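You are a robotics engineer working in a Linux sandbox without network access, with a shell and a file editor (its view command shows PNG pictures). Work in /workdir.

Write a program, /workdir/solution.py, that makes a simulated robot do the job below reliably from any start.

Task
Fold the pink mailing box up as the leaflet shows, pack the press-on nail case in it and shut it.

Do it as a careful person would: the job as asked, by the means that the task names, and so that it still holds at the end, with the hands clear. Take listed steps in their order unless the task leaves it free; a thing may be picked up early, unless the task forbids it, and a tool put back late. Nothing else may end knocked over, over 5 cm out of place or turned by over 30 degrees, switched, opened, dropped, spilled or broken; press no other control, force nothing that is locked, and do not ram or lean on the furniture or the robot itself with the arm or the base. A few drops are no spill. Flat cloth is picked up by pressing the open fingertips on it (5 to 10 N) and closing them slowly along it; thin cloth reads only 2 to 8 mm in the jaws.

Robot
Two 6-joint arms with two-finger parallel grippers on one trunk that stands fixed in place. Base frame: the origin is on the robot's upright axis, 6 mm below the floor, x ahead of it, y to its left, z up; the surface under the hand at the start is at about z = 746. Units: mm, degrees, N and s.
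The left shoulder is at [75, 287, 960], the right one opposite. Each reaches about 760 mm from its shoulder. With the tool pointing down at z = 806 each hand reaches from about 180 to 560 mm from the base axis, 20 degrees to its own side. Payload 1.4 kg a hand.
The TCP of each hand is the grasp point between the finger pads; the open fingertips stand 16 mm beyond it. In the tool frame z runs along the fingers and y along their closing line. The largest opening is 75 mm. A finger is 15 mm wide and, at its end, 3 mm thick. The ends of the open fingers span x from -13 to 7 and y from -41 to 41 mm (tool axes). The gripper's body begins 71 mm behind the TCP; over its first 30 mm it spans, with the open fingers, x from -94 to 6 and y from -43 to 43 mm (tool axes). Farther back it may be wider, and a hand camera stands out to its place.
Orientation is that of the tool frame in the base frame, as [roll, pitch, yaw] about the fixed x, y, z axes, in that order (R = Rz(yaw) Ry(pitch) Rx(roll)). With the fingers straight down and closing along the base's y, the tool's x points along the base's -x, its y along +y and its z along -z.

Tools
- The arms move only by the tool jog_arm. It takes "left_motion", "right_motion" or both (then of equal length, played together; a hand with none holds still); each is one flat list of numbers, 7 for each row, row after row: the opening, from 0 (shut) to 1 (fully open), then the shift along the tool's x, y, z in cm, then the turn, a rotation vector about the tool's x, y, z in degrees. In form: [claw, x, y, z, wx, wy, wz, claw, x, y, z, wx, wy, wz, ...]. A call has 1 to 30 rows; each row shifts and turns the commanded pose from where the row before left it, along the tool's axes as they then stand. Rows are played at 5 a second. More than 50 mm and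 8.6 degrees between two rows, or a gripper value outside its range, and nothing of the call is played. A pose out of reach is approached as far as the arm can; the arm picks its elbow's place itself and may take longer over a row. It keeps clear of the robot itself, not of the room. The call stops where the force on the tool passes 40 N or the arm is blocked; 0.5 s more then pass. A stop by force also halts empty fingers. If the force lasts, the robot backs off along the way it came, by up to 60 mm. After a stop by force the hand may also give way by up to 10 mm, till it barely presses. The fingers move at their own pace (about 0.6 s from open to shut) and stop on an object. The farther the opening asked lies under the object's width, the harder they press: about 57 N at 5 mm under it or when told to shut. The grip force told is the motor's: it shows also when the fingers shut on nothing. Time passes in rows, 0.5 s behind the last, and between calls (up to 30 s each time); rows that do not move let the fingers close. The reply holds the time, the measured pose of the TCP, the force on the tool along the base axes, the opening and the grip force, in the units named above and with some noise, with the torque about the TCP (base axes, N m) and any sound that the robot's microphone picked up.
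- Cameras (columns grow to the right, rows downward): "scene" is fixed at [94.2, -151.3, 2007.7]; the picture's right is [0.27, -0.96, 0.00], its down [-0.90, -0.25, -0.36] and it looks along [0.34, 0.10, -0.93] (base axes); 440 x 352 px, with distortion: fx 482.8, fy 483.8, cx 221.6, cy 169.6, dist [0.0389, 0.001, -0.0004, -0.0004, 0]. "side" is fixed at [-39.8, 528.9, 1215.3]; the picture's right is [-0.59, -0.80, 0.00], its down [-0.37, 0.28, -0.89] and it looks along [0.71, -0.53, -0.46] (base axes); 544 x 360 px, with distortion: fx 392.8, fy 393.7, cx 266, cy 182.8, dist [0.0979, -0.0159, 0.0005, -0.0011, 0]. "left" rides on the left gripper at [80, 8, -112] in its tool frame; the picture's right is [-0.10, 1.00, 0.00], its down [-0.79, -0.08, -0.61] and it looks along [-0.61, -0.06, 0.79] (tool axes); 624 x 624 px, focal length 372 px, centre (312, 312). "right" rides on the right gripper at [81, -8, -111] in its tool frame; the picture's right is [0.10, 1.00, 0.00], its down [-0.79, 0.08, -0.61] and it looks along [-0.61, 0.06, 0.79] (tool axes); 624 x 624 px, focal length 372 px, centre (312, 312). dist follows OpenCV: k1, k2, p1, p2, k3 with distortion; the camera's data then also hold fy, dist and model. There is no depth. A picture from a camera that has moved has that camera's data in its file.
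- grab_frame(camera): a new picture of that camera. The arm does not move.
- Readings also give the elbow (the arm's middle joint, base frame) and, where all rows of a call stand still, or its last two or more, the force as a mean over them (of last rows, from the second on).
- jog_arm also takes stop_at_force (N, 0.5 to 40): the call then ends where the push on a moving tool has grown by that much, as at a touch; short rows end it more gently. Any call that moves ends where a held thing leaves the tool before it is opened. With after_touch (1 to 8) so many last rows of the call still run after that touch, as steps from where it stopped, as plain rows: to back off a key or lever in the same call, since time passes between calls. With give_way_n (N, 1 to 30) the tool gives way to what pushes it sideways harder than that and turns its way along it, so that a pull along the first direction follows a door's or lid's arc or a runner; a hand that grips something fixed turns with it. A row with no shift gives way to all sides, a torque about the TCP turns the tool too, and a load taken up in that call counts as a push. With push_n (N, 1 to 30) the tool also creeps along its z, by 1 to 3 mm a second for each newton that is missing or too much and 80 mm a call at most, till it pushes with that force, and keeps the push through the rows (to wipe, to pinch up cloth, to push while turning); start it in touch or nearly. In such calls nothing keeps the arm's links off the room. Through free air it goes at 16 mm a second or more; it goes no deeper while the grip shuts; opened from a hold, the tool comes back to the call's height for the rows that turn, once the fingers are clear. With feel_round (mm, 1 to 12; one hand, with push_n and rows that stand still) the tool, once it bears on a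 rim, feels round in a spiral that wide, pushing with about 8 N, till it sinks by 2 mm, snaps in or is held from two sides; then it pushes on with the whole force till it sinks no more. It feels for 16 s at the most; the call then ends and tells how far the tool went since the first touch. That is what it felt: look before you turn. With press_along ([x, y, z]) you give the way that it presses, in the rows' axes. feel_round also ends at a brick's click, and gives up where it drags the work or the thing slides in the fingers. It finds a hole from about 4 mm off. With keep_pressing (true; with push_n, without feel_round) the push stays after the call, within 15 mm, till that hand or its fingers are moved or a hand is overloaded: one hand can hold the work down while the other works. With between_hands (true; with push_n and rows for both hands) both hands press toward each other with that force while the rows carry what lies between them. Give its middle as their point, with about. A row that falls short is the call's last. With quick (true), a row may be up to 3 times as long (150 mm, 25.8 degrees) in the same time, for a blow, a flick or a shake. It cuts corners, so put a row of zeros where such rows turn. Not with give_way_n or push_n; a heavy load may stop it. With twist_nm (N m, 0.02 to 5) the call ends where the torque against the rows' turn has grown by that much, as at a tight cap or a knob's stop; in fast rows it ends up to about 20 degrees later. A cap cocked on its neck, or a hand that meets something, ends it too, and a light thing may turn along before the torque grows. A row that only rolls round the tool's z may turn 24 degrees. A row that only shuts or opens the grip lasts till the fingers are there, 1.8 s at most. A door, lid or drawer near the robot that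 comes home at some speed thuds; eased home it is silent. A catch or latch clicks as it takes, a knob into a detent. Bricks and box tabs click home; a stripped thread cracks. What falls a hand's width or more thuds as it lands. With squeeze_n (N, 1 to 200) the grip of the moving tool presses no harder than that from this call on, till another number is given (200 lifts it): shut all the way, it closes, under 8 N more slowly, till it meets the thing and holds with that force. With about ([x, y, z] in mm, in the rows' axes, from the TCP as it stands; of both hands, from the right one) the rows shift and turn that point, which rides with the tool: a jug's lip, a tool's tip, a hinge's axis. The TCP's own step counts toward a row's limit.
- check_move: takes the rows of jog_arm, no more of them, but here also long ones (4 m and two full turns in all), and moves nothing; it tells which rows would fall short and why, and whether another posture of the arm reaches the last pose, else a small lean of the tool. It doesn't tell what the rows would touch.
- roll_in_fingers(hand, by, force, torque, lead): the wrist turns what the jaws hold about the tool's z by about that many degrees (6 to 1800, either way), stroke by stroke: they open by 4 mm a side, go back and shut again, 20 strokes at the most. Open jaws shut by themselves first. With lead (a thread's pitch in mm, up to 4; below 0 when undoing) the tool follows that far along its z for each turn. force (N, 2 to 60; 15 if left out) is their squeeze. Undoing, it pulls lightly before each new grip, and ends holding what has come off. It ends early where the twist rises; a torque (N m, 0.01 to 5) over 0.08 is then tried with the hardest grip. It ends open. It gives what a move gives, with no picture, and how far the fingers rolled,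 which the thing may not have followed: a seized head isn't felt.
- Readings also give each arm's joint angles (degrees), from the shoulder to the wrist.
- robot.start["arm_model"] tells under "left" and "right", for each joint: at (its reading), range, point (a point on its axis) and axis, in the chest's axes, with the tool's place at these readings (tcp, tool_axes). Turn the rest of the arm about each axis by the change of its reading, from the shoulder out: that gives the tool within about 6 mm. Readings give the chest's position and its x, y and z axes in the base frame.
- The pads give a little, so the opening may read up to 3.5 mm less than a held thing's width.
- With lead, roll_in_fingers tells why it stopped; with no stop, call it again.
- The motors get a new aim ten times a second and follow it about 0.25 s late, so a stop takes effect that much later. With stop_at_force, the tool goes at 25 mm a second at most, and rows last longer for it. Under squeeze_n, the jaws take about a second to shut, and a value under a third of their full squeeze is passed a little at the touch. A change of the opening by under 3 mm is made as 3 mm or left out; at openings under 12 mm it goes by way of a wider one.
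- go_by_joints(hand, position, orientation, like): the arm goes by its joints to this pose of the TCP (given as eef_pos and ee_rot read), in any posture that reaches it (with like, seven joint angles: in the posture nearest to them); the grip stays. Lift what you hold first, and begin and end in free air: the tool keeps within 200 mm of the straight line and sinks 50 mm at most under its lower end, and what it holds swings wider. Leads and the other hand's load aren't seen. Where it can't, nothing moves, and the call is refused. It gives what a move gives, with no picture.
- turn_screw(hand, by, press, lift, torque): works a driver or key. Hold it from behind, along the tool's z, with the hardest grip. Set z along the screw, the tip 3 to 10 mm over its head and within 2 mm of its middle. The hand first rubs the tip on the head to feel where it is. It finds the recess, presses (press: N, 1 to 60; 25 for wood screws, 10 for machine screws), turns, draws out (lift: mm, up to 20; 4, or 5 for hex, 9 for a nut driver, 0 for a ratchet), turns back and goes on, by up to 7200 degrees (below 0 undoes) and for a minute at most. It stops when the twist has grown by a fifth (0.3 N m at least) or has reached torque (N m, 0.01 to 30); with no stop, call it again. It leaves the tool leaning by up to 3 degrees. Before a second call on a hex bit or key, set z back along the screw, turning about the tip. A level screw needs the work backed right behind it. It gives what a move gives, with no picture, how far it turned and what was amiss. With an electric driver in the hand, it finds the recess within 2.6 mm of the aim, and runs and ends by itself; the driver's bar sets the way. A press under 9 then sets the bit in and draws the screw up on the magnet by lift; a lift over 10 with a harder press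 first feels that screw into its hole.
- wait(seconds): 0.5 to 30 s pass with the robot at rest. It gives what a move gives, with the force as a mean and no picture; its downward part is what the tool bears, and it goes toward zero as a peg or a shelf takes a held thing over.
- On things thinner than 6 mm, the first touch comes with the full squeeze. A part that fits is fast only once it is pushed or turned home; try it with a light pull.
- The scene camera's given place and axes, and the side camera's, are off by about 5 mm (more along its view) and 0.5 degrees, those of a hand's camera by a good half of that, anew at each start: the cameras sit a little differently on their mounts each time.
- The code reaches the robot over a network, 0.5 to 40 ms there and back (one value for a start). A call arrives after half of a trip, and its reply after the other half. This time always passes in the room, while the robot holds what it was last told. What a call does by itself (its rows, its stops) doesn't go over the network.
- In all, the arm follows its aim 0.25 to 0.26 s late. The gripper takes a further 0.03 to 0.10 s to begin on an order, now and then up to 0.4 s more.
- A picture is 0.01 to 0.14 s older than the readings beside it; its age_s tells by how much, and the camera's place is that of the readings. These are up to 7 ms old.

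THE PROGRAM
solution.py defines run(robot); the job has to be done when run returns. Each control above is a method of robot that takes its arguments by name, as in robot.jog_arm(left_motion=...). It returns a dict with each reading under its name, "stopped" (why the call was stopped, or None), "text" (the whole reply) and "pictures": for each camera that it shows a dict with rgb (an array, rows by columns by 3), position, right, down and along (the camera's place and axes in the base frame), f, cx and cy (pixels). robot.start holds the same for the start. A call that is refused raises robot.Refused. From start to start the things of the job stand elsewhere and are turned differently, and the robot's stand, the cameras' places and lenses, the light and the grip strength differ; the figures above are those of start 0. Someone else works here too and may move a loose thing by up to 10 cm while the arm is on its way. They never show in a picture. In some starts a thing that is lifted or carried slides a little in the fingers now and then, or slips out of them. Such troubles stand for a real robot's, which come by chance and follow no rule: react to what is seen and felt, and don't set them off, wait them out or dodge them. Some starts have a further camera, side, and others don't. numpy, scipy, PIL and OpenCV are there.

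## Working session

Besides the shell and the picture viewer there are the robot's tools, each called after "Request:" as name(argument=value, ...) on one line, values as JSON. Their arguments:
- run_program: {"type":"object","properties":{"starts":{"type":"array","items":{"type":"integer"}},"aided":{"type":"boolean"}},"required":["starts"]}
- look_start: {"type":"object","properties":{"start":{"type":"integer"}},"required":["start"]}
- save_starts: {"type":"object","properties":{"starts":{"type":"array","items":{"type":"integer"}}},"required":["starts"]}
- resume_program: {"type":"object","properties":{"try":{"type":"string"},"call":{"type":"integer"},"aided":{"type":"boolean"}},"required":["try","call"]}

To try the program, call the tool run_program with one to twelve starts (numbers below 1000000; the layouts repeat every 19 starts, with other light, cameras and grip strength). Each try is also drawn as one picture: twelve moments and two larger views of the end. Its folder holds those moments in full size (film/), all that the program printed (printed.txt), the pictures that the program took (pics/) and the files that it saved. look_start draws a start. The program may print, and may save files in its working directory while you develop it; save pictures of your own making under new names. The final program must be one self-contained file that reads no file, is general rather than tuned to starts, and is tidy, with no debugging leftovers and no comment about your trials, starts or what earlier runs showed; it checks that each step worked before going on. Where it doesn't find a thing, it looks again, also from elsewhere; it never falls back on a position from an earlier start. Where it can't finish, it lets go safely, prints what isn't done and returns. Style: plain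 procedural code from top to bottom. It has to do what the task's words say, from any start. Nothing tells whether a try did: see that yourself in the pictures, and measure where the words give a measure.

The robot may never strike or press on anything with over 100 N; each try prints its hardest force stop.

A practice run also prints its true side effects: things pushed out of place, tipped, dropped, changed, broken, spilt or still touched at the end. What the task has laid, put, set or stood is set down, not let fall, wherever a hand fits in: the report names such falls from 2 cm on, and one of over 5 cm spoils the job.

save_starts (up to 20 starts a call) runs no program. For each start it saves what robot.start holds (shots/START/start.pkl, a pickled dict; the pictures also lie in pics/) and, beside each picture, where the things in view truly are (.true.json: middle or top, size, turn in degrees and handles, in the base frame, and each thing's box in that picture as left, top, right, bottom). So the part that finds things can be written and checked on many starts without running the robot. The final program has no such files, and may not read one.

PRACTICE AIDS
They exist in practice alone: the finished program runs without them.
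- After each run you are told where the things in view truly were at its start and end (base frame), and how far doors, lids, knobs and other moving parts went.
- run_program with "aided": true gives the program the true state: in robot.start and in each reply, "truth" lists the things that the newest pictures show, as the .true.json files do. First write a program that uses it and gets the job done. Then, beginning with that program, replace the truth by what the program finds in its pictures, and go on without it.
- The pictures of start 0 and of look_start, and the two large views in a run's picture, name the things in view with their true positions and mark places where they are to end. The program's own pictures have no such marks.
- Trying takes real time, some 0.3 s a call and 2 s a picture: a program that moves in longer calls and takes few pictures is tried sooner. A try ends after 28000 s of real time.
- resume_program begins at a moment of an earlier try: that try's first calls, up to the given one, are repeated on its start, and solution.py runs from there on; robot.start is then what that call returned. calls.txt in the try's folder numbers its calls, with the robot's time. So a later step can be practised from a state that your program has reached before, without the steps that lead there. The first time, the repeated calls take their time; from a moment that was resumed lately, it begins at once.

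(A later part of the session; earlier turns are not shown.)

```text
truly, at the end (base frame, mm): pink mailing box middle [434.0, 112.0, 745.0], turned 15.0 degrees; press-on nail case middle [633.0, -125.0, 754.0], turned -11.0 degrees; pink mailing box inside top [434.0, 114.0, 746.0], turned 15.0 degrees; pink mailing box lid flap middle [370.0, 357.0, 755.0], turned to 38.1 degrees (shut 90.0, open 0.0); pink mailing box left lid wing middle [294.0, 260.0, 745.0], turned to 0.1 degrees (shut 90.0, open 0.0); pink mailing box lid middle [390.0, 282.0, 745.0], turned to 0.0 degrees (shut 90.0, open 0.0); pink mailing box left back ear middle [354.0, 158.0, 770.0], turned to 91.9 degrees (shut 90.0, open 0.0); pink mailing box back wall middle [411.0, 200.0, 745.0], turned to -0.0 degrees (shut 90.0, open 0.0); pink mailing box right back ear middle [483.0, 191.0, 771.0], turned to 93.7 degrees (shut 90.0, open 0.0); pink mailing box right lid wing middle [484.0, 310.0, 745.0], turned to 0.2 degrees (shut 90.0, open 0.0); pink mailing box left side middle [347.0, 89.0, 766.0], turned to 80.6 degrees (shut 90.0, open 0.0); pink mailing box right side middle [522.0, 135.0, 766.0], turned to 78.4 degrees (shut 90.0, open 0.0); pink mailing box left front ear middle [390.0, 33.0, 770.0], turned to 92.1 degrees (shut 90.0, open 0.0); pink mailing box inner wall middle [454.0, 38.0, 794.0], turned to 76.0 degrees (shut 90.0, open 0.0); pink mailing box wall top middle [459.0, 20.0, 783.0], turned to 28.6 degrees (shut 90.0, open 0.0); pink mailing box right front ear middle [513.0, 66.0, 771.0], turned to 93.6 degrees (shut 90.0, open 0.0)
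truly, parts that move: pink mailing box left back ear turns from 90 (shut) to 0 (open) degrees: 0 at the start, -12 to 172 on the way, 91.9 at the end; pink mailing box left lid wing turns from 90 (shut) to 0 (open) degrees: 0 at the start, 0 to 0.1 on the way, 0.1 at the end; pink mailing box left side turns from 90 (shut) to 0 (open) degrees: 0 at the start, 0 to 140.2 on the way, 80.6 at the end; pink mailing box back wall turns from 90 (shut) to 0 (open) degrees: -0 at the start, -0.4 to 4.4 on the way, -0 at the end; pink mailing box left front ear turns from 90 (shut) to 0 (open) degrees: -0 at the start, -12 to 172 on the way, 92.1 at the end; pink mailing box lid turns from 90 (shut) to 0 (open) degrees: 0 at the start, -0.1 to 0.3 on the way, 0 at the end; pink mailing box lid flap turns from 90 (shut) to 0 (open) degrees: 0 at the start, 0 to 76.7 on the way, 38.1 at the end; pink mailing box front wall turns from 90 (shut) to 0 (open) degrees: -0 at the start, -0.2 to 92.4 on the way, 53.1 at the end
Trouble with the front wall: it does not look done
Trouble with the front wall: the front wall is not doubled
Trouble with the front wall: the front wall is not doubled
Trouble with the front wall: the front wall is not doubled
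Trouble with the front wall: the front wall is not doubled
Trouble with the front wall: the front wall is not doubled
Not done: the front wall, the left wing, the right wing, the lid's flap, raising the lid, packing the case, shutting the lid

start 107: the program ran to its end; ended at 1012 s after 487 calls; force stops 0; side effects: none; picture: runs/111_start107/film.png
truly, at the start (base frame, mm): pink mailing box middle [442.0, 228.0, 742.0], turned 76.0 degrees; press-on nail case middle [663.0, -12.0, 752.0], turned -56.0 degrees; pink mailing box inside top [440.0, 229.0, 744.0], turned 76.0 degrees; pink mailing box back wall middle [354.0, 250.0, 742.0], turned to -0.0 degrees (shut 90.0, open 0.0); pink mailing box lid middle [270.0, 270.0, 742.0], turned to 0.0 degrees (shut 90.0, open 0.0); pink mailing box right back ear middle [380.0, 354.0, 742.0], turned to 0.0 degrees (shut 90.0, open 0.0); pink mailing box right lid wing middle [291.0, 366.0, 742.0], turned to 0.0 degrees (shut 90.0, open 0.0); pink mailing box right side middle [467.0, 333.0, 742.0], turned to 0.0 degrees (shut 90.0, open 0.0); pink mailing box left back ear middle [329.0, 145.0, 742.0], turned to 0.0 degrees (shut 90.0, open 0.0); pink mailing box left lid wing middle [245.0, 175.0, 742.0], turned to 0.0 degrees (shut 90.0, open 0.0); pink mailing box lid flap middle [192.0, 289.0, 742.0], turned to 0.0 degrees (shut 90.0, open 0.0); pink mailing box left side middle [416.0, 123.0, 742.0], turned to 0.0 degrees (shut 90.0, open 0.0); pink mailing box front wall middle [530.0, 207.0, 742.0], turned to -0.0 degrees (shut 90.0, open 0.0); pink mailing box right front ear middle [557.0, 311.0, 742.0], turned to -0.0 degrees (shut 90.0, open 0.0); pink mailing box wall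 top middle [554.0, 201.0, 742.0], turned to -0.0 degrees (shut 90.0, open 0.0); pink mailing box left front ear middle [507.0, 101.0, 742.0], turned to -0.0 degrees (shut 90.0, open 0.0)
truly, at the end (base frame, mm): pink mailing box middle [438.0, -4.0, 742.0], turned 14.0 degrees; press-on nail case middle [431.0, 5.0, 755.0], turned 14.0 degrees; pink mailing box inside top [437.0, -3.0, 744.0], turned 14.0 degrees; pink mailing box left front ear middle [396.0, -83.0, 764.0], turned to 89.5 degrees (shut 90.0, open 0.0); pink mailing box wall top middle [454.0, -68.0, 785.0], turned to 91.3 degrees (shut 90.0, open 0.0); pink mailing box left back ear middle [361.0, 44.0, 764.0], turned to 89.3 degrees (shut 90.0, open 0.0); pink mailing box back wall middle [420.0, 64.0, 764.0], turned to 87.2 degrees (shut 90.0, open 0.0); pink mailing box front wall middle [455.0, -72.0, 764.0], turned to 89.3 degrees (shut 90.0, open 0.0); pink mailing box inner wall middle [453.0, -65.0, 764.0], turned to 87.8 degrees (shut 90.0, open 0.0); pink mailing box left side middle [354.0, -26.0, 764.0], turned to 89.5 degrees (shut 90.0, open 0.0); pink mailing box lid flap middle [452.0, -60.0, 764.0], turned to 85.0 degrees (shut 90.0, open 0.0); pink mailing box left lid wing middle [359.0, -19.0, 767.0], turned to 97.7 degrees (shut 90.0, open 0.0); pink mailing box right back ear middle [482.0, 75.0, 764.0], turned to 89.3 degrees (shut 90.0, open 0.0); leaflet middle [594.0, 493.0, 874.0], turned -55.0 degrees; pink mailing box lid middle [436.0, 2.0, 783.0], turned to 94.5 degrees (shut 90.0, open 0.0); pink mailing box right front ear middle [511.0, -54.0, 764.0], turned to 89.5 degrees (shut 90.0, open 0.0)
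truly, parts that move: pink mailing box back wall turns from 90 (shut) to 0 (open) degrees: -0 at the start, -0.6 to 90.7 on the way, 87.2 at the end; pink mailing box lid turns from 90 (shut) to 0 (open) degrees: 0 at the start, -0.1 to 94.5 on the way, 94.5 at the end; pink mailing box right back ear turns from 90 (shut) to 0 (open) degrees: 0 at the start, -6.4 to 172 on the way, 89.3 at the end; pink mailing box right lid wing turns from 90 (shut) to 0 (open) degrees: 0 at the start, 0 to 172 on the way, 94.8 at the end; pink mailing box right side turns from 90 (shut) to 0 (open) degrees: 0 at the start, 0 to 137.2 on the way, 89.6 at the end; pink mailing box left back ear turns from 90 (shut) to 0 (open) degrees: 0 at the start, -9.4 to 172 on the way, 89.3 at the end; pink mailing box left lid wing turns from 90 (shut) to 0 (open) degrees: 0 at the start, 0 to 172 on the way, 97.7 at the end; pink mailing box lid flap turns from 90 (shut) to 0 (open) degrees: 0 at the start, 0 to 130.1 on the way, 85 at the end

start 108: the program ran to its end; ended at 1034 s after 504 calls; force stops 1, the hardest at 40 N; side effects: none; picture: runs/111_start108/film.png
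truly, at the start (base frame, mm): pink mailing box middle [491.0, 120.0, 749.0], turned 30.0 degrees; press-on nail case middle [615.0, -239.0, 759.0], turned -152.0 degrees; pink mailing box inside top [490.0, 121.0, 751.0], turned 30.0 degrees; pink mailing box lid flap middle [363.0, 343.0, 749.0], turned to 0.0 degrees (shut 90.0, open 0.0); pink mailing box lid middle [403.0, 273.0, 749.0], turned to 0.0 degrees (shut 90.0, open 0.0); pink mailing box left lid wing middle [317.0, 227.0, 749.0], turned to 0.0 degrees (shut 90.0, open 0.0); pink mailing box right lid wing middle [487.0, 324.0, 749.0], turned to 0.0 degrees (shut 90.0, open 0.0); teal towel middle [491.0, 672.0, 776.0], its own corners [[401.0, 766.0, 749.0], [508.0, 670.0, 749.0], [623.0, 659.0, 749.0], [437.0, 711.0, 813.0]], 17% lying open; pink mailing box back wall middle [446.0, 199.0, 749.0], turned to -0.0 degrees (shut 90.0, open 0.0); pink mailing box left back ear middle [353.0, 144.0, 749.0], turned to 0.0 degrees (shut 90.0, open 0.0); pink mailing box right back ear middle [540.0, 252.0, 749.0], turned to 0.0 degrees (shut 90.0, open 0.0)
truly, at the end (base frame, mm): pink mailing box middle [423.0, -19.0, 749.0], turned 13.0 degrees; press-on nail case middle [420.0, -13.0, 762.0], turned -167.0 degrees; pink mailing box inside top [422.0, -17.0, 751.0], turned 13.0 degrees; pink mailing box left front ear middle [380.0, -96.0, 771.0], turned to 89.5 degrees (shut 90.0, open 0.0); pink mailing box wall top middle [438.0, -83.0, 792.0], turned to 90.0 degrees (shut 90.0, open 0.0); pink mailing box front wall middle [438.0, -86.0, 771.0], turned to 89.3 degrees (shut 90.0, open 0.0); pink mailing box inner wall middle [437.0, -79.0, 771.0], turned to 89.1 degrees (shut 90.0, open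 0.0); pink mailing box lid flap middle [436.0, -75.0, 770.0], turned to 84.4 degrees (shut 90.0, open 0.0); pink mailing box left side middle [338.0, -38.0, 771.0], turned to 89.6 degrees (shut 90.0, open 0.0); pink mailing box left lid wing middle [344.0, -32.0, 773.0], turned to 98.3 degrees (shut 90.0, open 0.0); pink mailing box back wall middle [407.0, 50.0, 771.0], turned to 87.3 degrees (shut 90.0, open 0.0); pink mailing box left back ear middle [347.0, 32.0, 771.0], turned to 89.3 degrees (shut 90.0, open 0.0); pink mailing box right back ear middle [469.0, 60.0, 771.0], turned to 89.4 degrees (shut 90.0, open 0.0); pink mailing box lid middle [421.0, -12.0, 790.0], turned to 95.2 degrees (shut 90.0, open 0.0); pink mailing box right front ear middle [496.0, -69.0, 771.0], turned to 89.5 degrees (shut 90.0, open 0.0); leaflet middle [683.0, 327.0, 880.0], turned -51.0 degrees
truly, parts that move: pink mailing box lid flap turns from 90 (shut) to 0 (open) degrees: 0 at the start, 0 to 132.9 on the way, 84.4 at the end; pink mailing box lid turns from 90 (shut) to 0 (open) degrees: 0 at the start, 0 to 95.2 on the way, 95.2 at the end; pink mailing box left lid wing turns from 90 (shut) to 0 (open) degrees: 0 at the start, 0 to 172 on the way, 98.3 at the end; pink mailing box right lid wing turns from 90 (shut) to 0 (open) degrees: 0 at the start, 0 to 172 on the way, 96.9 at the end; pink mailing box back wall turns from 90 (shut) to 0 (open) degrees: -0 at the start, -0.6 to 90.8 on the way, 87.3 at the end; pink mailing box left back ear turns from 90 (shut) to 0 (open) degrees: 0 at the start, -12.5 to 172 on the way, 89.3 at the end; pink mailing box right back ear turns from 90 (shut) to 0 (open) degrees: 0 at the start, -9.4 to 172 on the way, 89.4 at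 the end; pink mailing box left side turns from 90 (shut) to 0 (open) degrees: 0 at the start, 0 to 140.4 on the way, 89.6 at the end
Trouble with the right side: left hand, stopped in row 16 (left hand): the force on the tool passed its limit at 40 N (the readings are from after the stop); the commanded pose is now the measured one
Trouble with packing the case: right hand, stopped in row 12 (right hand): the held thing left the tool; the commanded pose is now the measured one

start 109: the program ran to its end; ended at 991 s after 478 calls; force stops 0; side effects: none; picture: runs/111_start109/film.png
truly, at the start (base frame, mm): pink mailing box middle [461.0, 160.0, 749.0], turned 53.0 degrees; press-on nail case middle [627.0, -75.0, 759.0], turned -6.0 degrees; pink mailing box inside top [460.0, 161.0, 751.0], turned 53.0 degrees; pink mailing box lid middle [321.0, 267.0, 749.0], turned to 0.0 degrees (shut 90.0, open 0.0); pink mailing box back wall middle [389.0, 215.0, 749.0], turned to -0.0 degrees (shut 90.0, open 0.0); pink mailing box left lid wing middle [259.0, 190.0, 749.0], turned to 0.0 degrees (shut 90.0, open 0.0); pink mailing box lid flap middle [256.0, 316.0, 749.0], turned to 0.0 degrees (shut 90.0, open 0.0); pink mailing box left back ear middle [324.0, 129.0, 749.0], turned to 0.0 degrees (shut 90.0, open 0.0); pink mailing box right lid wing middle [378.0, 346.0, 749.0], turned to 0.0 degrees (shut 90.0, open 0.0); pink mailing box right back ear middle [455.0, 300.0, 749.0], turned to 0.0 degrees (shut 90.0, open 0.0); pink mailing box left side middle [396.0, 74.0, 749.0], turned to 0.0 degrees (shut 90.0, open 0.0); pink mailing box left front ear middle [470.0, 18.0, 749.0], turned to -0.0 degrees (shut 90.0, open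 0.0); pink mailing box right side middle [527.0, 246.0, 749.0], turned to 0.0 degrees (shut 90.0, open 0.0); leaflet middle [526.0, 471.0, 881.0], turned -41.0 degrees; pink mailing box front wall middle [533.0, 105.0, 749.0], turned to -0.0 degrees (shut 90.0, open 0.0); pink mailing box wall top middle [553.0, 90.0, 749.0], turned to -0.0 degrees (shut 90.0, open 0.0)
truly, at the end (base frame, mm): pink mailing box middle [434.0, -21.0, 749.0], turned 15.0 degrees; press-on nail case middle [429.0, -18.0, 762.0], turned 13.0 degrees; pink mailing box inside top [433.0, -19.0, 751.0], turned 15.0 degrees; pink mailing box left front ear middle [394.0, -100.0, 771.0], turned to 89.5 degrees (shut 90.0, open 0.0); leaflet middle [526.0, 471.0, 881.0], turned -41.0 degrees; pink mailing box wall top middle [451.0, -84.0, 793.0], turned to 90.0 degrees (shut 90.0, open 0.0); pink mailing box front wall middle [452.0, -88.0, 771.0], turned to 89.3 degrees (shut 90.0, open 0.0); pink mailing box left side middle [350.0, -44.0, 771.0], turned to 89.5 degrees (shut 90.0, open 0.0); pink mailing box inner wall middle [450.0, -81.0, 771.0], turned to 89.0 degrees (shut 90.0, open 0.0); pink mailing box left lid wing middle [355.0, -37.0, 774.0], turned to 97.7 degrees (shut 90.0, open 0.0); pink mailing box lid flap middle [449.0, -76.0, 770.0], turned to 84.6 degrees (shut 90.0, open 0.0); pink mailing box back wall middle [415.0, 47.0, 771.0], turned to 87.3 degrees (shut 90.0, open 0.0); pink mailing box left back ear middle [356.0, 27.0, 771.0], turned to 89.3 degrees (shut 90.0, open 0.0); pink mailing box lid middle [432.0, -14.0, 790.0], turned to 94.9 degrees (shut 90.0, open 0.0); pink mailing box right back ear middle [476.0, 59.0, 771.0], turned to 89.4 degrees (shut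 90.0, open 0.0); pink mailing box right front ear middle [509.0, -69.0, 771.0], turned to 89.5 degrees (shut 90.0, open 0.0)
truly, parts that move: pink mailing box lid turns from 90 (shut) to 0 (open) degrees: 0 at the start, -0.1 to 95 on the way, 94.9 at the end; pink mailing box back wall turns from 90 (shut) to 0 (open) degrees: -0 at the start, -0.6 to 90.8 on the way, 87.3 at the end; pink mailing box left lid wing turns from 90 (shut) to 0 (open) degrees: 0 at the start, 0 to 172 on the way, 97.7 at the end; pink mailing box lid flap turns from 90 (shut) to 0 (open) degrees: 0 at the start, 0 to 127.9 on the way, 84.6 at the end; pink mailing box left back ear turns from 90 (shut) to 0 (open) degrees: 0 at the start, -13.4 to 172 on the way, 89.3 at the end; pink mailing box right lid wing turns from 90 (shut) to 0 (open) degrees: 0 at the start, 0 to 172 on the way, 93.4 at the end; pink mailing box right back ear turns from 90 (shut) to 0 (open) degrees: 0 at the start, -10.2 to 172 on the way, 89.4 at the end; pink mailing box left side turns from 90 (shut) to 0 (open) degrees: 0 at the start, 0 to 140.8 on the way, 89.5 at the end

start 110: the program ran to its end; ended at 1237 s after 574 calls; force stops 0; side effects: none; picture: runs/111_start110/film.png
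truly, at the start (base frame, mm): pink mailing box middle [448.0, 145.0, 751.0], turned 174.0 degrees; press-on nail case middle [606.0, -134.0, 760.0], turned 26.0 degrees; pink mailing box inside top [448.0, 144.0, 752.0], turned 174.0 degrees; pink mailing box right front ear middle [350.0, 248.0, 751.0], turned to -0.0 degrees (shut 90.0, open 0.0); teal towel middle [395.0, 743.0, 778.0], its own corners [[296.0, 827.0, 750.0], [413.0, 742.0, 750.0], [529.0, 744.0, 750.0], [337.0, 776.0, 814.0]], 17% lying open; pink mailing box inner wall middle [462.0, 285.0, 751.0], turned to 0.0 degrees (shut 90.0, open 0.0); pink mailing box wall top middle [460.0, 261.0, 751.0], turned to -0.0 degrees (shut 90.0, open 0.0); pink mailing box front wall middle [457.0, 236.0, 751.0], turned to -0.0 degrees (shut 90.0, open 0.0); pink mailing box right side middle [341.0, 156.0, 751.0], turned to 0.0 degrees (shut 90.0, open 0.0); pink mailing box lid flap middle [423.0, -111.0, 751.0], turned to 0.0 degrees (shut 90.0, open 0.0); leaflet middle [639.0, 425.0, 882.0], turned -44.0 degrees
truly, at the end (base frame, mm): pink mailing box middle [423.0, -12.0, 751.0], turned 16.0 degrees; press-on nail case middle [419.0, -10.0, 763.0], turned 15.0 degrees; pink mailing box inside top [422.0, -10.0, 752.0], turned 16.0 degrees; pink mailing box left front ear middle [383.0, -92.0, 772.0], turned to 89.5 degrees (shut 90.0, open 0.0); pink mailing box wall top middle [441.0, -76.0, 794.0], turned to 89.5 degrees (shut 90.0, open 0.0); pink mailing box back wall middle [404.0, 56.0, 772.0], turned to 87.2 degrees (shut 90.0, open 0.0); pink mailing box front wall middle [442.0, -79.0, 772.0], turned to 89.3 degrees (shut 90.0, open 0.0); pink mailing box left back ear middle [345.0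, 35.0, 772.0], turned to 89.3 degrees (shut 90.0, open 0.0); pink mailing box inner wall middle [440.0, -72.0, 773.0], turned to 89.6 degrees (shut 90.0, open 0.0); pink mailing box left side middle [339.0, -36.0, 772.0], turned to 89.4 degrees (shut 90.0, open 0.0); pink mailing box lid flap middle [439.0, -68.0, 773.0], turned to 85.4 degrees (shut 90.0, open 0.0); pink mailing box left lid wing middle [345.0, -29.0, 776.0], turned to 97.2 degrees (shut 90.0, open 0.0); pink mailing box right back ear middle [465.0, 68.0, 772.0], turned to 89.3 degrees (shut 90.0, open 0.0); pink mailing box lid middle [421.0, -5.0, 792.0], turned to 94.2 degrees (shut 90.0, open 0.0); pink mailing box right front ear middle [498.0, -59.0, 772.0], turned to 89.5 degrees (shut 90.0, open 0.0); leaflet middle [639.0, 425.0, 882.0], turned -44.0 degrees
truly, parts that move: pink mailing box right front ear turns from 90 (shut) to 0 (open) degrees: -0 at the start, -17.1 to 172 on the way, 89.5 at the end; pink mailing box inner wall turns from 90 (shut) to 0 (open) degrees: 0 at the start, -0.1 to 128.2 on the way, 89.6 at the end; pink mailing box wall top turns from 90 (shut) to 0 (open) degrees: -0 at the start, -0.4 to 93.5 on the way, 89.5 at the end; pink mailing box front wall turns from 90 (shut) to 0 (open) degrees: -0 at the start, -0.1 to 92.3 on the way, 89.3 at the end; pink mailing box right side turns from 90 (shut) to 0 (open) degrees: 0 at the start, 0 to 141.8 on the way, 89.4 at the end; pink mailing box lid flap turns from 90 (shut) to 0 (open) degrees: 0 at the start, 0 to 128.5 on the way, 85.4 at the end; pink mailing box right back ear turns from 90 (shut) to 0 (open) degrees: 0 at the start, -17 to 172 on the way, 89.3 at the end; pink mailing box left front ear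 turns from 90 (shut) to 0 (open) degrees: -0 at the start, -9.8 to 172 on the way, 89.5 at the end
Trouble with the front wall: it does not look done

start 111: the program ran to its end; ended at 1001 s after 492 calls; force stops 1, the hardest at 40 N; side effects: none; picture: runs/111_start111/film.png
truly, at the start (base frame, mm): pink mailing box middle [347.0, 76.0, 744.0], turned 40.0 degrees; press-on nail case middle [381.0, -203.0, 754.0], turned 118.0 degrees; pink mailing box inside top [346.0, 77.0, 746.0], turned 40.0 degrees; pink mailing box right back ear middle [371.0, 214.0, 744.0], turned to 0.0 degrees (shut 90.0, open 0.0); pink mailing box left front ear middle [325.0, -65.0, 744.0], turned to -0.0 degrees (shut 90.0, open 0.0); pink mailing box back wall middle [288.0, 145.0, 744.0], turned to -0.0 degrees (shut 90.0, open 0.0); pink mailing box right lid wing middle [306.0, 276.0, 744.0], turned to 0.0 degrees (shut 90.0, open 0.0); pink mailing box right side middle [429.0, 146.0, 744.0], turned to 0.0 degrees (shut 90.0, open 0.0); pink mailing box lid middle [233.0, 210.0, 744.0], turned to 0.0 degrees (shut 90.0, open 0.0); pink mailing box left side middle [265.0, 6.0, 744.0], turned to 0.0 degrees (shut 90.0, open 0.0); pink mailing box wall top middle [422.0, -12.0, 744.0], turned to -0.0 degrees (shut 90.0, open 0.0); pink mailing box inner wall middle [438.0, -31.0, 744.0], turned to 0.0 degrees (shut 90.0, open 0.0); pink mailing box front wall middle [406.0, 7.0, 744.0], turned to -0.0 degrees (shut 90.0, open 0.0); pink mailing box lid flap middle [180.0, 272.0, 744.0], turned to 0.0 degrees (shut 90.0, open 0.0); pink mailing box left back ear middle [206.0, 74.0, 744.0], turned to 0.0 degrees (shut 90.0, open 0.0);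 pink mailing box right front ear middle [489.0, 75.0, 744.0], turned to -0.0 degrees (shut 90.0, open 0.0)
truly, at the end (base frame, mm): pink mailing box middle [425.0, -13.0, 744.0], turned 15.0 degrees; press-on nail case middle [419.0, -13.0, 757.0], turned -166.0 degrees; pink mailing box inside top [424.0, -12.0, 746.0], turned 15.0 degrees; pink mailing box left front ear middle [383.0, -92.0, 766.0], turned to 89.5 degrees (shut 90.0, open 0.0); pink mailing box wall top middle [441.0, -77.0, 787.0], turned to 86.0 degrees (shut 90.0, open 0.0); pink mailing box front wall middle [442.0, -80.0, 766.0], turned to 89.3 degrees (shut 90.0, open 0.0); pink mailing box inner wall middle [440.0, -73.0, 766.0], turned to 93.0 degrees (shut 90.0, open 0.0); pink mailing box lid flap middle [439.0, -69.0, 768.0], turned to 86.0 degrees (shut 90.0, open 0.0); pink mailing box left side middle [341.0, -35.0, 766.0], turned to 89.2 degrees (shut 90.0, open 0.0); pink mailing box back wall middle [407.0, 55.0, 766.0], turned to 87.2 degrees (shut 90.0, open 0.0); pink mailing box left lid wing middle [346.0, -29.0, 770.0], turned to 98.1 degrees (shut 90.0, open 0.0); pink mailing box left back ear middle [348.0, 35.0, 766.0], turned to 89.5 degrees (shut 90.0, open 0.0); pink mailing box right back ear middle [468.0, 66.0, 766.0], turned to 89.6 degrees (shut 90.0, open 0.0); pink mailing box lid middle [423.0, -6.0, 786.0], turned to 93.5 degrees (shut 90.0, open 0.0); pink mailing box right front ear middle [499.0, -62.0, 766.0], turned to 89.5 degrees (shut 90.0, open 0.0); leaflet middle [668.0, 216.0, 875.0], turned -60.0 degrees
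truly, parts that move: pink mailing box right back ear turns from 90 (shut) to 0 (open) degrees: 0 at the start, -10.4 to 172 on the way, 89.6 at the end; pink mailing box left front ear turns from 90 (shut) to 0 (open) degrees: -0 at the start, -7.6 to 172 on the way, 89.5 at the end; pink mailing box back wall turns from 90 (shut) to 0 (open) degrees: -0 at the start, -0.6 to 90.8 on the way, 87.2 at the end; pink mailing box right lid wing turns from 90 (shut) to 0 (open) degrees: 0 at the start, 0 to 172 on the way, 96.1 at the end; pink mailing box right side turns from 90 (shut) to 0 (open) degrees: 0 at the start, 0 to 139.1 on the way, 89.2 at the end; pink mailing box lid turns from 90 (shut) to 0 (open) degrees: 0 at the start, 0 to 93.6 on the way, 93.5 at the end; pink mailing box left side turns from 90 (shut) to 0 (open) degrees: 0 at the start, 0 to 137.6 on the way, 89.2 at the end; pink mailing box wall top turns from 90 (shut) to 0 (open) degrees: -0 at the start, -0.3 to 89.3 on the way, 86 at the end
Trouble with the left hand's survey: left hand, stopped in row 4 (left hand): the force on the tool passed its limit at 40 N (the readings are from after the stop); the commanded pose is now the measured one

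start 112: the program ran to its end; ended at 1019 s after 482 calls; force stops 1, the hardest at 40 N; side effects: none; picture: runs/111_start112/film.png
truly, at the start (base frame, mm): pink mailing box middle [475.0, 105.0, 739.0], turned 59.0 degrees; press-on nail case middle [604.0, -135.0, 749.0], turned 54.0 degrees; pink mailing box inside top [474.0, 106.0, 741.0], turned 59.0 degrees; pink mailing box lid middle [324.0, 196.0, 739.0], turned to 0.0 degrees (shut 90.0, open 0.0); pink mailing box back wall middle [398.0, 152.0, 739.0], turned to -0.0 degrees (shut 90.0, open 0.0); pink mailing box left lid wing middle [272.0, 113.0, 739.0], turned to 0.0 degrees (shut 90.0, open 0.0); pink mailing box right lid wing middle [373.0, 281.0, 739.0], turned to 0.0 degrees (shut 90.0, open 0.0); pink mailing box lid flap middle [255.0, 238.0, 739.0], turned to 0.0 degrees (shut 90.0, open 0.0); pink mailing box left back ear middle [343.0, 59.0, 739.0], turned to 0.0 degrees (shut 90.0, open 0.0); pink mailing box right back ear middle [454.0, 244.0, 739.0], turned to 0.0 degrees (shut 90.0, open 0.0); pink mailing box left side middle [420.0, 12.0, 739.0], turned to 0.0 degrees (shut 90.0, open 0.0); pink mailing box right side middle [531.0, 198.0, 739.0], turned to 0.0 degrees (shut 90.0, open 0.0); pink mailing box front wall middle [553.0, 58.0, 739.0], turned to -0.0 degrees (shut 90.0, open 0.0); pink mailing box wall top middle [575.0, 45.0, 739.0], turned to -0.0 degrees (shut 90.0, open 0.0); pink mailing box left front ear middle [499.0, -35.0, 739.0], turned to -0.0 degrees (shut 90.0, open 0.0); pink mailing box right front ear middle [611.0, 150.0, 739.0], turned to -0.0 degrees (shut 90.0, open 0.0)
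truly, at the end (base frame, mm): pink mailing box middle [432.0, -14.0, 739.0], turned 15.0 degrees; press-on nail case middle [427.0, -12.0, 752.0], turned 18.0 degrees; pink mailing box inside top [431.0, -13.0, 741.0], turned 15.0 degrees; pink mailing box left front ear middle [391.0, -93.0, 761.0], turned to 89.5 degrees (shut 90.0, open 0.0); pink mailing box wall top middle [448.0, -78.0, 782.0], turned to 90.6 degrees (shut 90.0, open 0.0); pink mailing box front wall middle [449.0, -81.0, 761.0], turned to 89.3 degrees (shut 90.0, open 0.0); pink mailing box inner wall middle [447.0, -75.0, 761.0], turned to 88.5 degrees (shut 90.0, open 0.0); pink mailing box left side middle [348.0, -36.0, 761.0], turned to 89.4 degrees (shut 90.0, open 0.0); pink mailing box lid flap middle [446.0, -70.0, 762.0], turned to 85.2 degrees (shut 90.0, open 0.0); pink mailing box back wall middle [414.0, 54.0, 761.0], turned to 87.2 degrees (shut 90.0, open 0.0); pink mailing box left back ear middle [355.0, 34.0, 761.0], turned to 89.3 degrees (shut 90.0, open 0.0); pink mailing box left lid wing middle [353.0, -30.0, 765.0], turned to 97.8 degrees (shut 90.0, open 0.0); leaflet middle [620.0, 360.0, 870.0], turned -41.0 degrees; pink mailing box right back ear middle [475.0, 65.0, 761.0], turned to 89.3 degrees (shut 90.0, open 0.0); pink mailing box lid middle [430.0, -8.0, 781.0], turned to 94.3 degrees (shut 90.0, open 0.0); pink mailing box right front ear middle [506.0, -63.0, 761.0], turned to 89.5 degrees (shut 90.0, open 0.0)
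truly, parts that move: pink mailing box lid turns from 90 (shut) to 0 (open) degrees: 0 at the start, -0.2 to 94.3 on the way, 94.3 at the end; pink mailing box back wall turns from 90 (shut) to 0 (open) degrees: -0 at the start, -0.9 to 90.7 on the way, 87.2 at the end; pink mailing box left lid wing turns from 90 (shut) to 0 (open) degrees: 0 at the start, 0 to 172 on the way, 97.8 at the end; pink mailing box right lid wing turns from 90 (shut) to 0 (open) degrees: 0 at the start, 0 to 172 on the way, 96.7 at the end; pink mailing box lid flap turns from 90 (shut) to 0 (open) degrees: 0 at the start, 0 to 133.1 on the way, 85.2 at the end; pink mailing box left back ear turns from 90 (shut) to 0 (open) degrees: 0 at the start, -11.5 to 172 on the way, 89.3 at the end; pink mailing box right back ear turns from 90 (shut) to 0 (open) degrees: 0 at the start, -7.8 to 172 on the way, 89.3 at the end; pink mailing box left side turns from 90 (shut) to 0 (open) degrees: 0 at the start, 0 to 139.9 on the way, 89.4 at the end
Trouble with the left hand's survey: left hand, stopped in row 6 (left hand): the force on the tool passed its limit at 40 N (the readings are from after the stop); the commanded pose is now the measured one

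start 113: the program ran to its end; ended at 1007 s after 509 calls; force stops 0; side effects: none; picture: runs/111_start113/film.png
truly, at the start (base frame, mm): pink mailing box middle [474.0, 229.0, 734.0], turned 64.0 degrees; press-on nail case middle [647.0, -19.0, 743.0], turned -146.0 degrees; pink mailing box inside top [473.0, 230.0, 735.0], turned 64.0 degrees; pink mailing box lid middle [315.0, 306.0, 734.0], turned to 0.0 degrees (shut 90.0, open 0.0); pink mailing box left lid wing middle [270.0, 219.0, 734.0], turned to 0.0 degrees (shut 90.0, open 0.0); pink mailing box lid flap middle [242.0, 341.0, 734.0], turned to 0.0 degrees (shut 90.0, open 0.0); pink mailing box back wall middle [392.0, 269.0, 734.0], turned to -0.0 degrees (shut 90.0, open 0.0); pink mailing box left back ear middle [346.0, 171.0, 734.0], turned to 0.0 degrees (shut 90.0, open 0.0); pink mailing box right lid wing middle [356.0, 395.0, 734.0], turned to 0.0 degrees (shut 90.0, open 0.0); pink mailing box right back ear middle [440.0, 366.0, 734.0], turned to 0.0 degrees (shut 90.0, open 0.0); pink mailing box left side middle [427.0, 132.0, 734.0], turned to 0.0 degrees (shut 90.0, open 0.0); pink mailing box right side middle [521.0, 327.0, 734.0], turned to 0.0 degrees (shut 90.0, open 0.0); pink mailing box front wall middle [556.0, 190.0, 734.0], turned to -0.0 degrees (shut 90.0, open 0.0); pink mailing box left front ear middle [511.0, 92.0, 734.0], turned to -0.0 degrees (shut 90.0, open 0.0); pink mailing box wall top middle [578.0, 179.0, 734.0], turned to -0.0 degrees (shut 90.0, open 0.0); pink mailing box right front ear middle [605.0, 286.0, 734.0], turned to -0.0 degrees (shut 90.0, open 0.0)
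truly, at the end (base frame, mm): pink mailing box middle [426.0, 7.0, 734.0], turned 12.0 degrees; press-on nail case middle [422.0, 12.0, 746.0], turned -167.0 degrees; pink mailing box inside top [425.0, 8.0, 735.0], turned 12.0 degrees; pink mailing box left front ear middle [381.0, -70.0, 755.0], turned to 89.5 degrees (shut 90.0, open 0.0); pink mailing box left back ear middle [351.0, 58.0, 755.0], turned to 89.3 degrees (shut 90.0, open 0.0); pink mailing box wall top middle [440.0, -58.0, 777.0], turned to 89.7 degrees (shut 90.0, open 0.0); pink mailing box back wall middle [411.0, 75.0, 755.0], turned to 87.1 degrees (shut 90.0, open 0.0); pink mailing box front wall middle [440.0, -61.0, 755.0], turned to 89.3 degrees (shut 90.0, open 0.0); pink mailing box inner wall middle [439.0, -54.0, 755.0], turned to 89.3 degrees (shut 90.0, open 0.0); pink mailing box lid flap middle [438.0, -50.0, 759.0], turned to 86.3 degrees (shut 90.0, open 0.0); pink mailing box right back ear middle [473.0, 84.0, 755.0], turned to 89.3 degrees (shut 90.0, open 0.0); pink mailing box left side middle [341.0, -12.0, 755.0], turned to 89.4 degrees (shut 90.0, open 0.0); pink mailing box left lid wing middle [347.0, -6.0, 760.0], turned to 97.4 degrees (shut 90.0, open 0.0); pink mailing box lid middle [424.0, 14.0, 776.0], turned to 93.1 degrees (shut 90.0, open 0.0); pink mailing box right front ear middle [498.0, -45.0, 755.0], turned to 89.5 degrees (shut 90.0, open 0.0); pink mailing box right lid wing middle [503.0, 28.0, 760.0], turned to 97.4 degrees (shut 90.0, open 0.0)
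truly, parts that move: pink mailing box lid turns from 90 (shut) to 0 (open) degrees: 0 at the start, 0 to 93.1 on the way, 93.1 at the end; pink mailing box left lid wing turns from 90 (shut) to 0 (open) degrees: 0 at the start, 0 to 172 on the way, 97.4 at the end; pink mailing box lid flap turns from 90 (shut) to 0 (open) degrees: 0 at the start, 0 to 134.9 on the way, 86.3 at the end; pink mailing box back wall turns from 90 (shut) to 0 (open) degrees: -0 at the start, -0.6 to 90.7 on the way, 87.1 at the end; pink mailing box left back ear turns from 90 (shut) to 0 (open) degrees: 0 at the start, -11 to 172 on the way, 89.3 at the end; pink mailing box right lid wing turns from 90 (shut) to 0 (open) degrees: 0 at the start, 0 to 172 on the way, 97.4 at the end; pink mailing box right back ear turns from 90 (shut) to 0 (open) degrees: 0 at the start, -9.1 to 172 on the way, 89.3 at the end; pink mailing box left side turns from 90 (shut) to 0 (open) degrees: 0 at the start, 0 to 139.7 on the way, 89.4 at the end
```

```bash
cd /workdir && ls && ls runs/111_start104 runs/111_start106 && cat runs/111_start104/printed.txt && cat runs/111_start106/printed.txt && wc -l src/*.py
```

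```text
__pycache__
ak.py
bodyfit.py
build.sh
cal1.py
cal2.py
caps.pkl
col.py
colfit.py
colfit2.py
dev.py
dv.sh
ed.py
ex.py
exp_ears.py
final.py
final.sh
fing.py
fr.py
fr2.py
fw.sh
geo.py
inj.py
inj2.py
kin.py
ld.sh
lg.py
lg2.py
lg3.py
lg4.py
lg5.py
lg6.py
lg7.py
lib.py
main.py
main_old.py
mont.py
oth.pkl
othfit.py
pics
pl2.py
plan.py
rect.py
ridge.py
rl.py
runs
scan.py
sh.py
shots
solution.py
sq.sh
src
start0
steps.py
t1.py
t10.py
t11.py
t12.py
t13.py
t14.py
t15.py
t16.py
t17.py
t18.py
t19.py
t2.py
t20.py
t21.py
t22.py
t23.py
t24.py
t25.py
t26.py
t27.py
t28.py
t29.py
t3.py
t30.py
t4.py
t5.py
t6.py
t7.py
t8.py
t9.py
tmp
top.py
trk.py
v.py
v2.py
whole.py
runs/111_start104:
calls.txt
film
film.png
pics
printed.txt
solution.py

runs/111_start106:
calls.txt
film
film.png
pics
printed.txt
solution.py
Trouble with shutting the lid: left hand, row 4 (row 4: the arm would meet the other arm; short by 25.0 mm and 5.0 degrees)
Trouble with shutting the lid: left hand, row 2 (row 2: the arm would meet the other arm; short by 23.0 mm and 4.0 degrees)
Trouble with shutting the lid: left hand, row 3 (row 3: the arm would meet the other arm; short by 15.0 mm and 2.0 degrees)
Trouble with shutting the lid: the flap does not go in
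Trouble with shutting the lid: the flap has slipped from the fingers
Trouble with shutting the lid: it does not look done
Not done: shutting the lid
Trouble with the front wall: it does not look done
Trouble with the front wall: the front wall is not doubled
Trouble with the front wall: the front wall is not doubled
Trouble with the front wall: the front wall is not doubled
Trouble with the front wall: the front wall is not doubled
Trouble with the front wall: the front wall is not doubled
Not done: the front wall, the left wing, the right wing, the lid's flap, raising the lid, packing the case, shutting the lid
  227 src/a_base.py
  324 src/b_see.py
  107 src/c_find.py
  192 src/d_move.py
   83 src/e_shift.py
  370 src/f_fold.py
  127 src/g_case.py
  183 src/h_lid.py
   87 src/z_run.py
 1700 total
```

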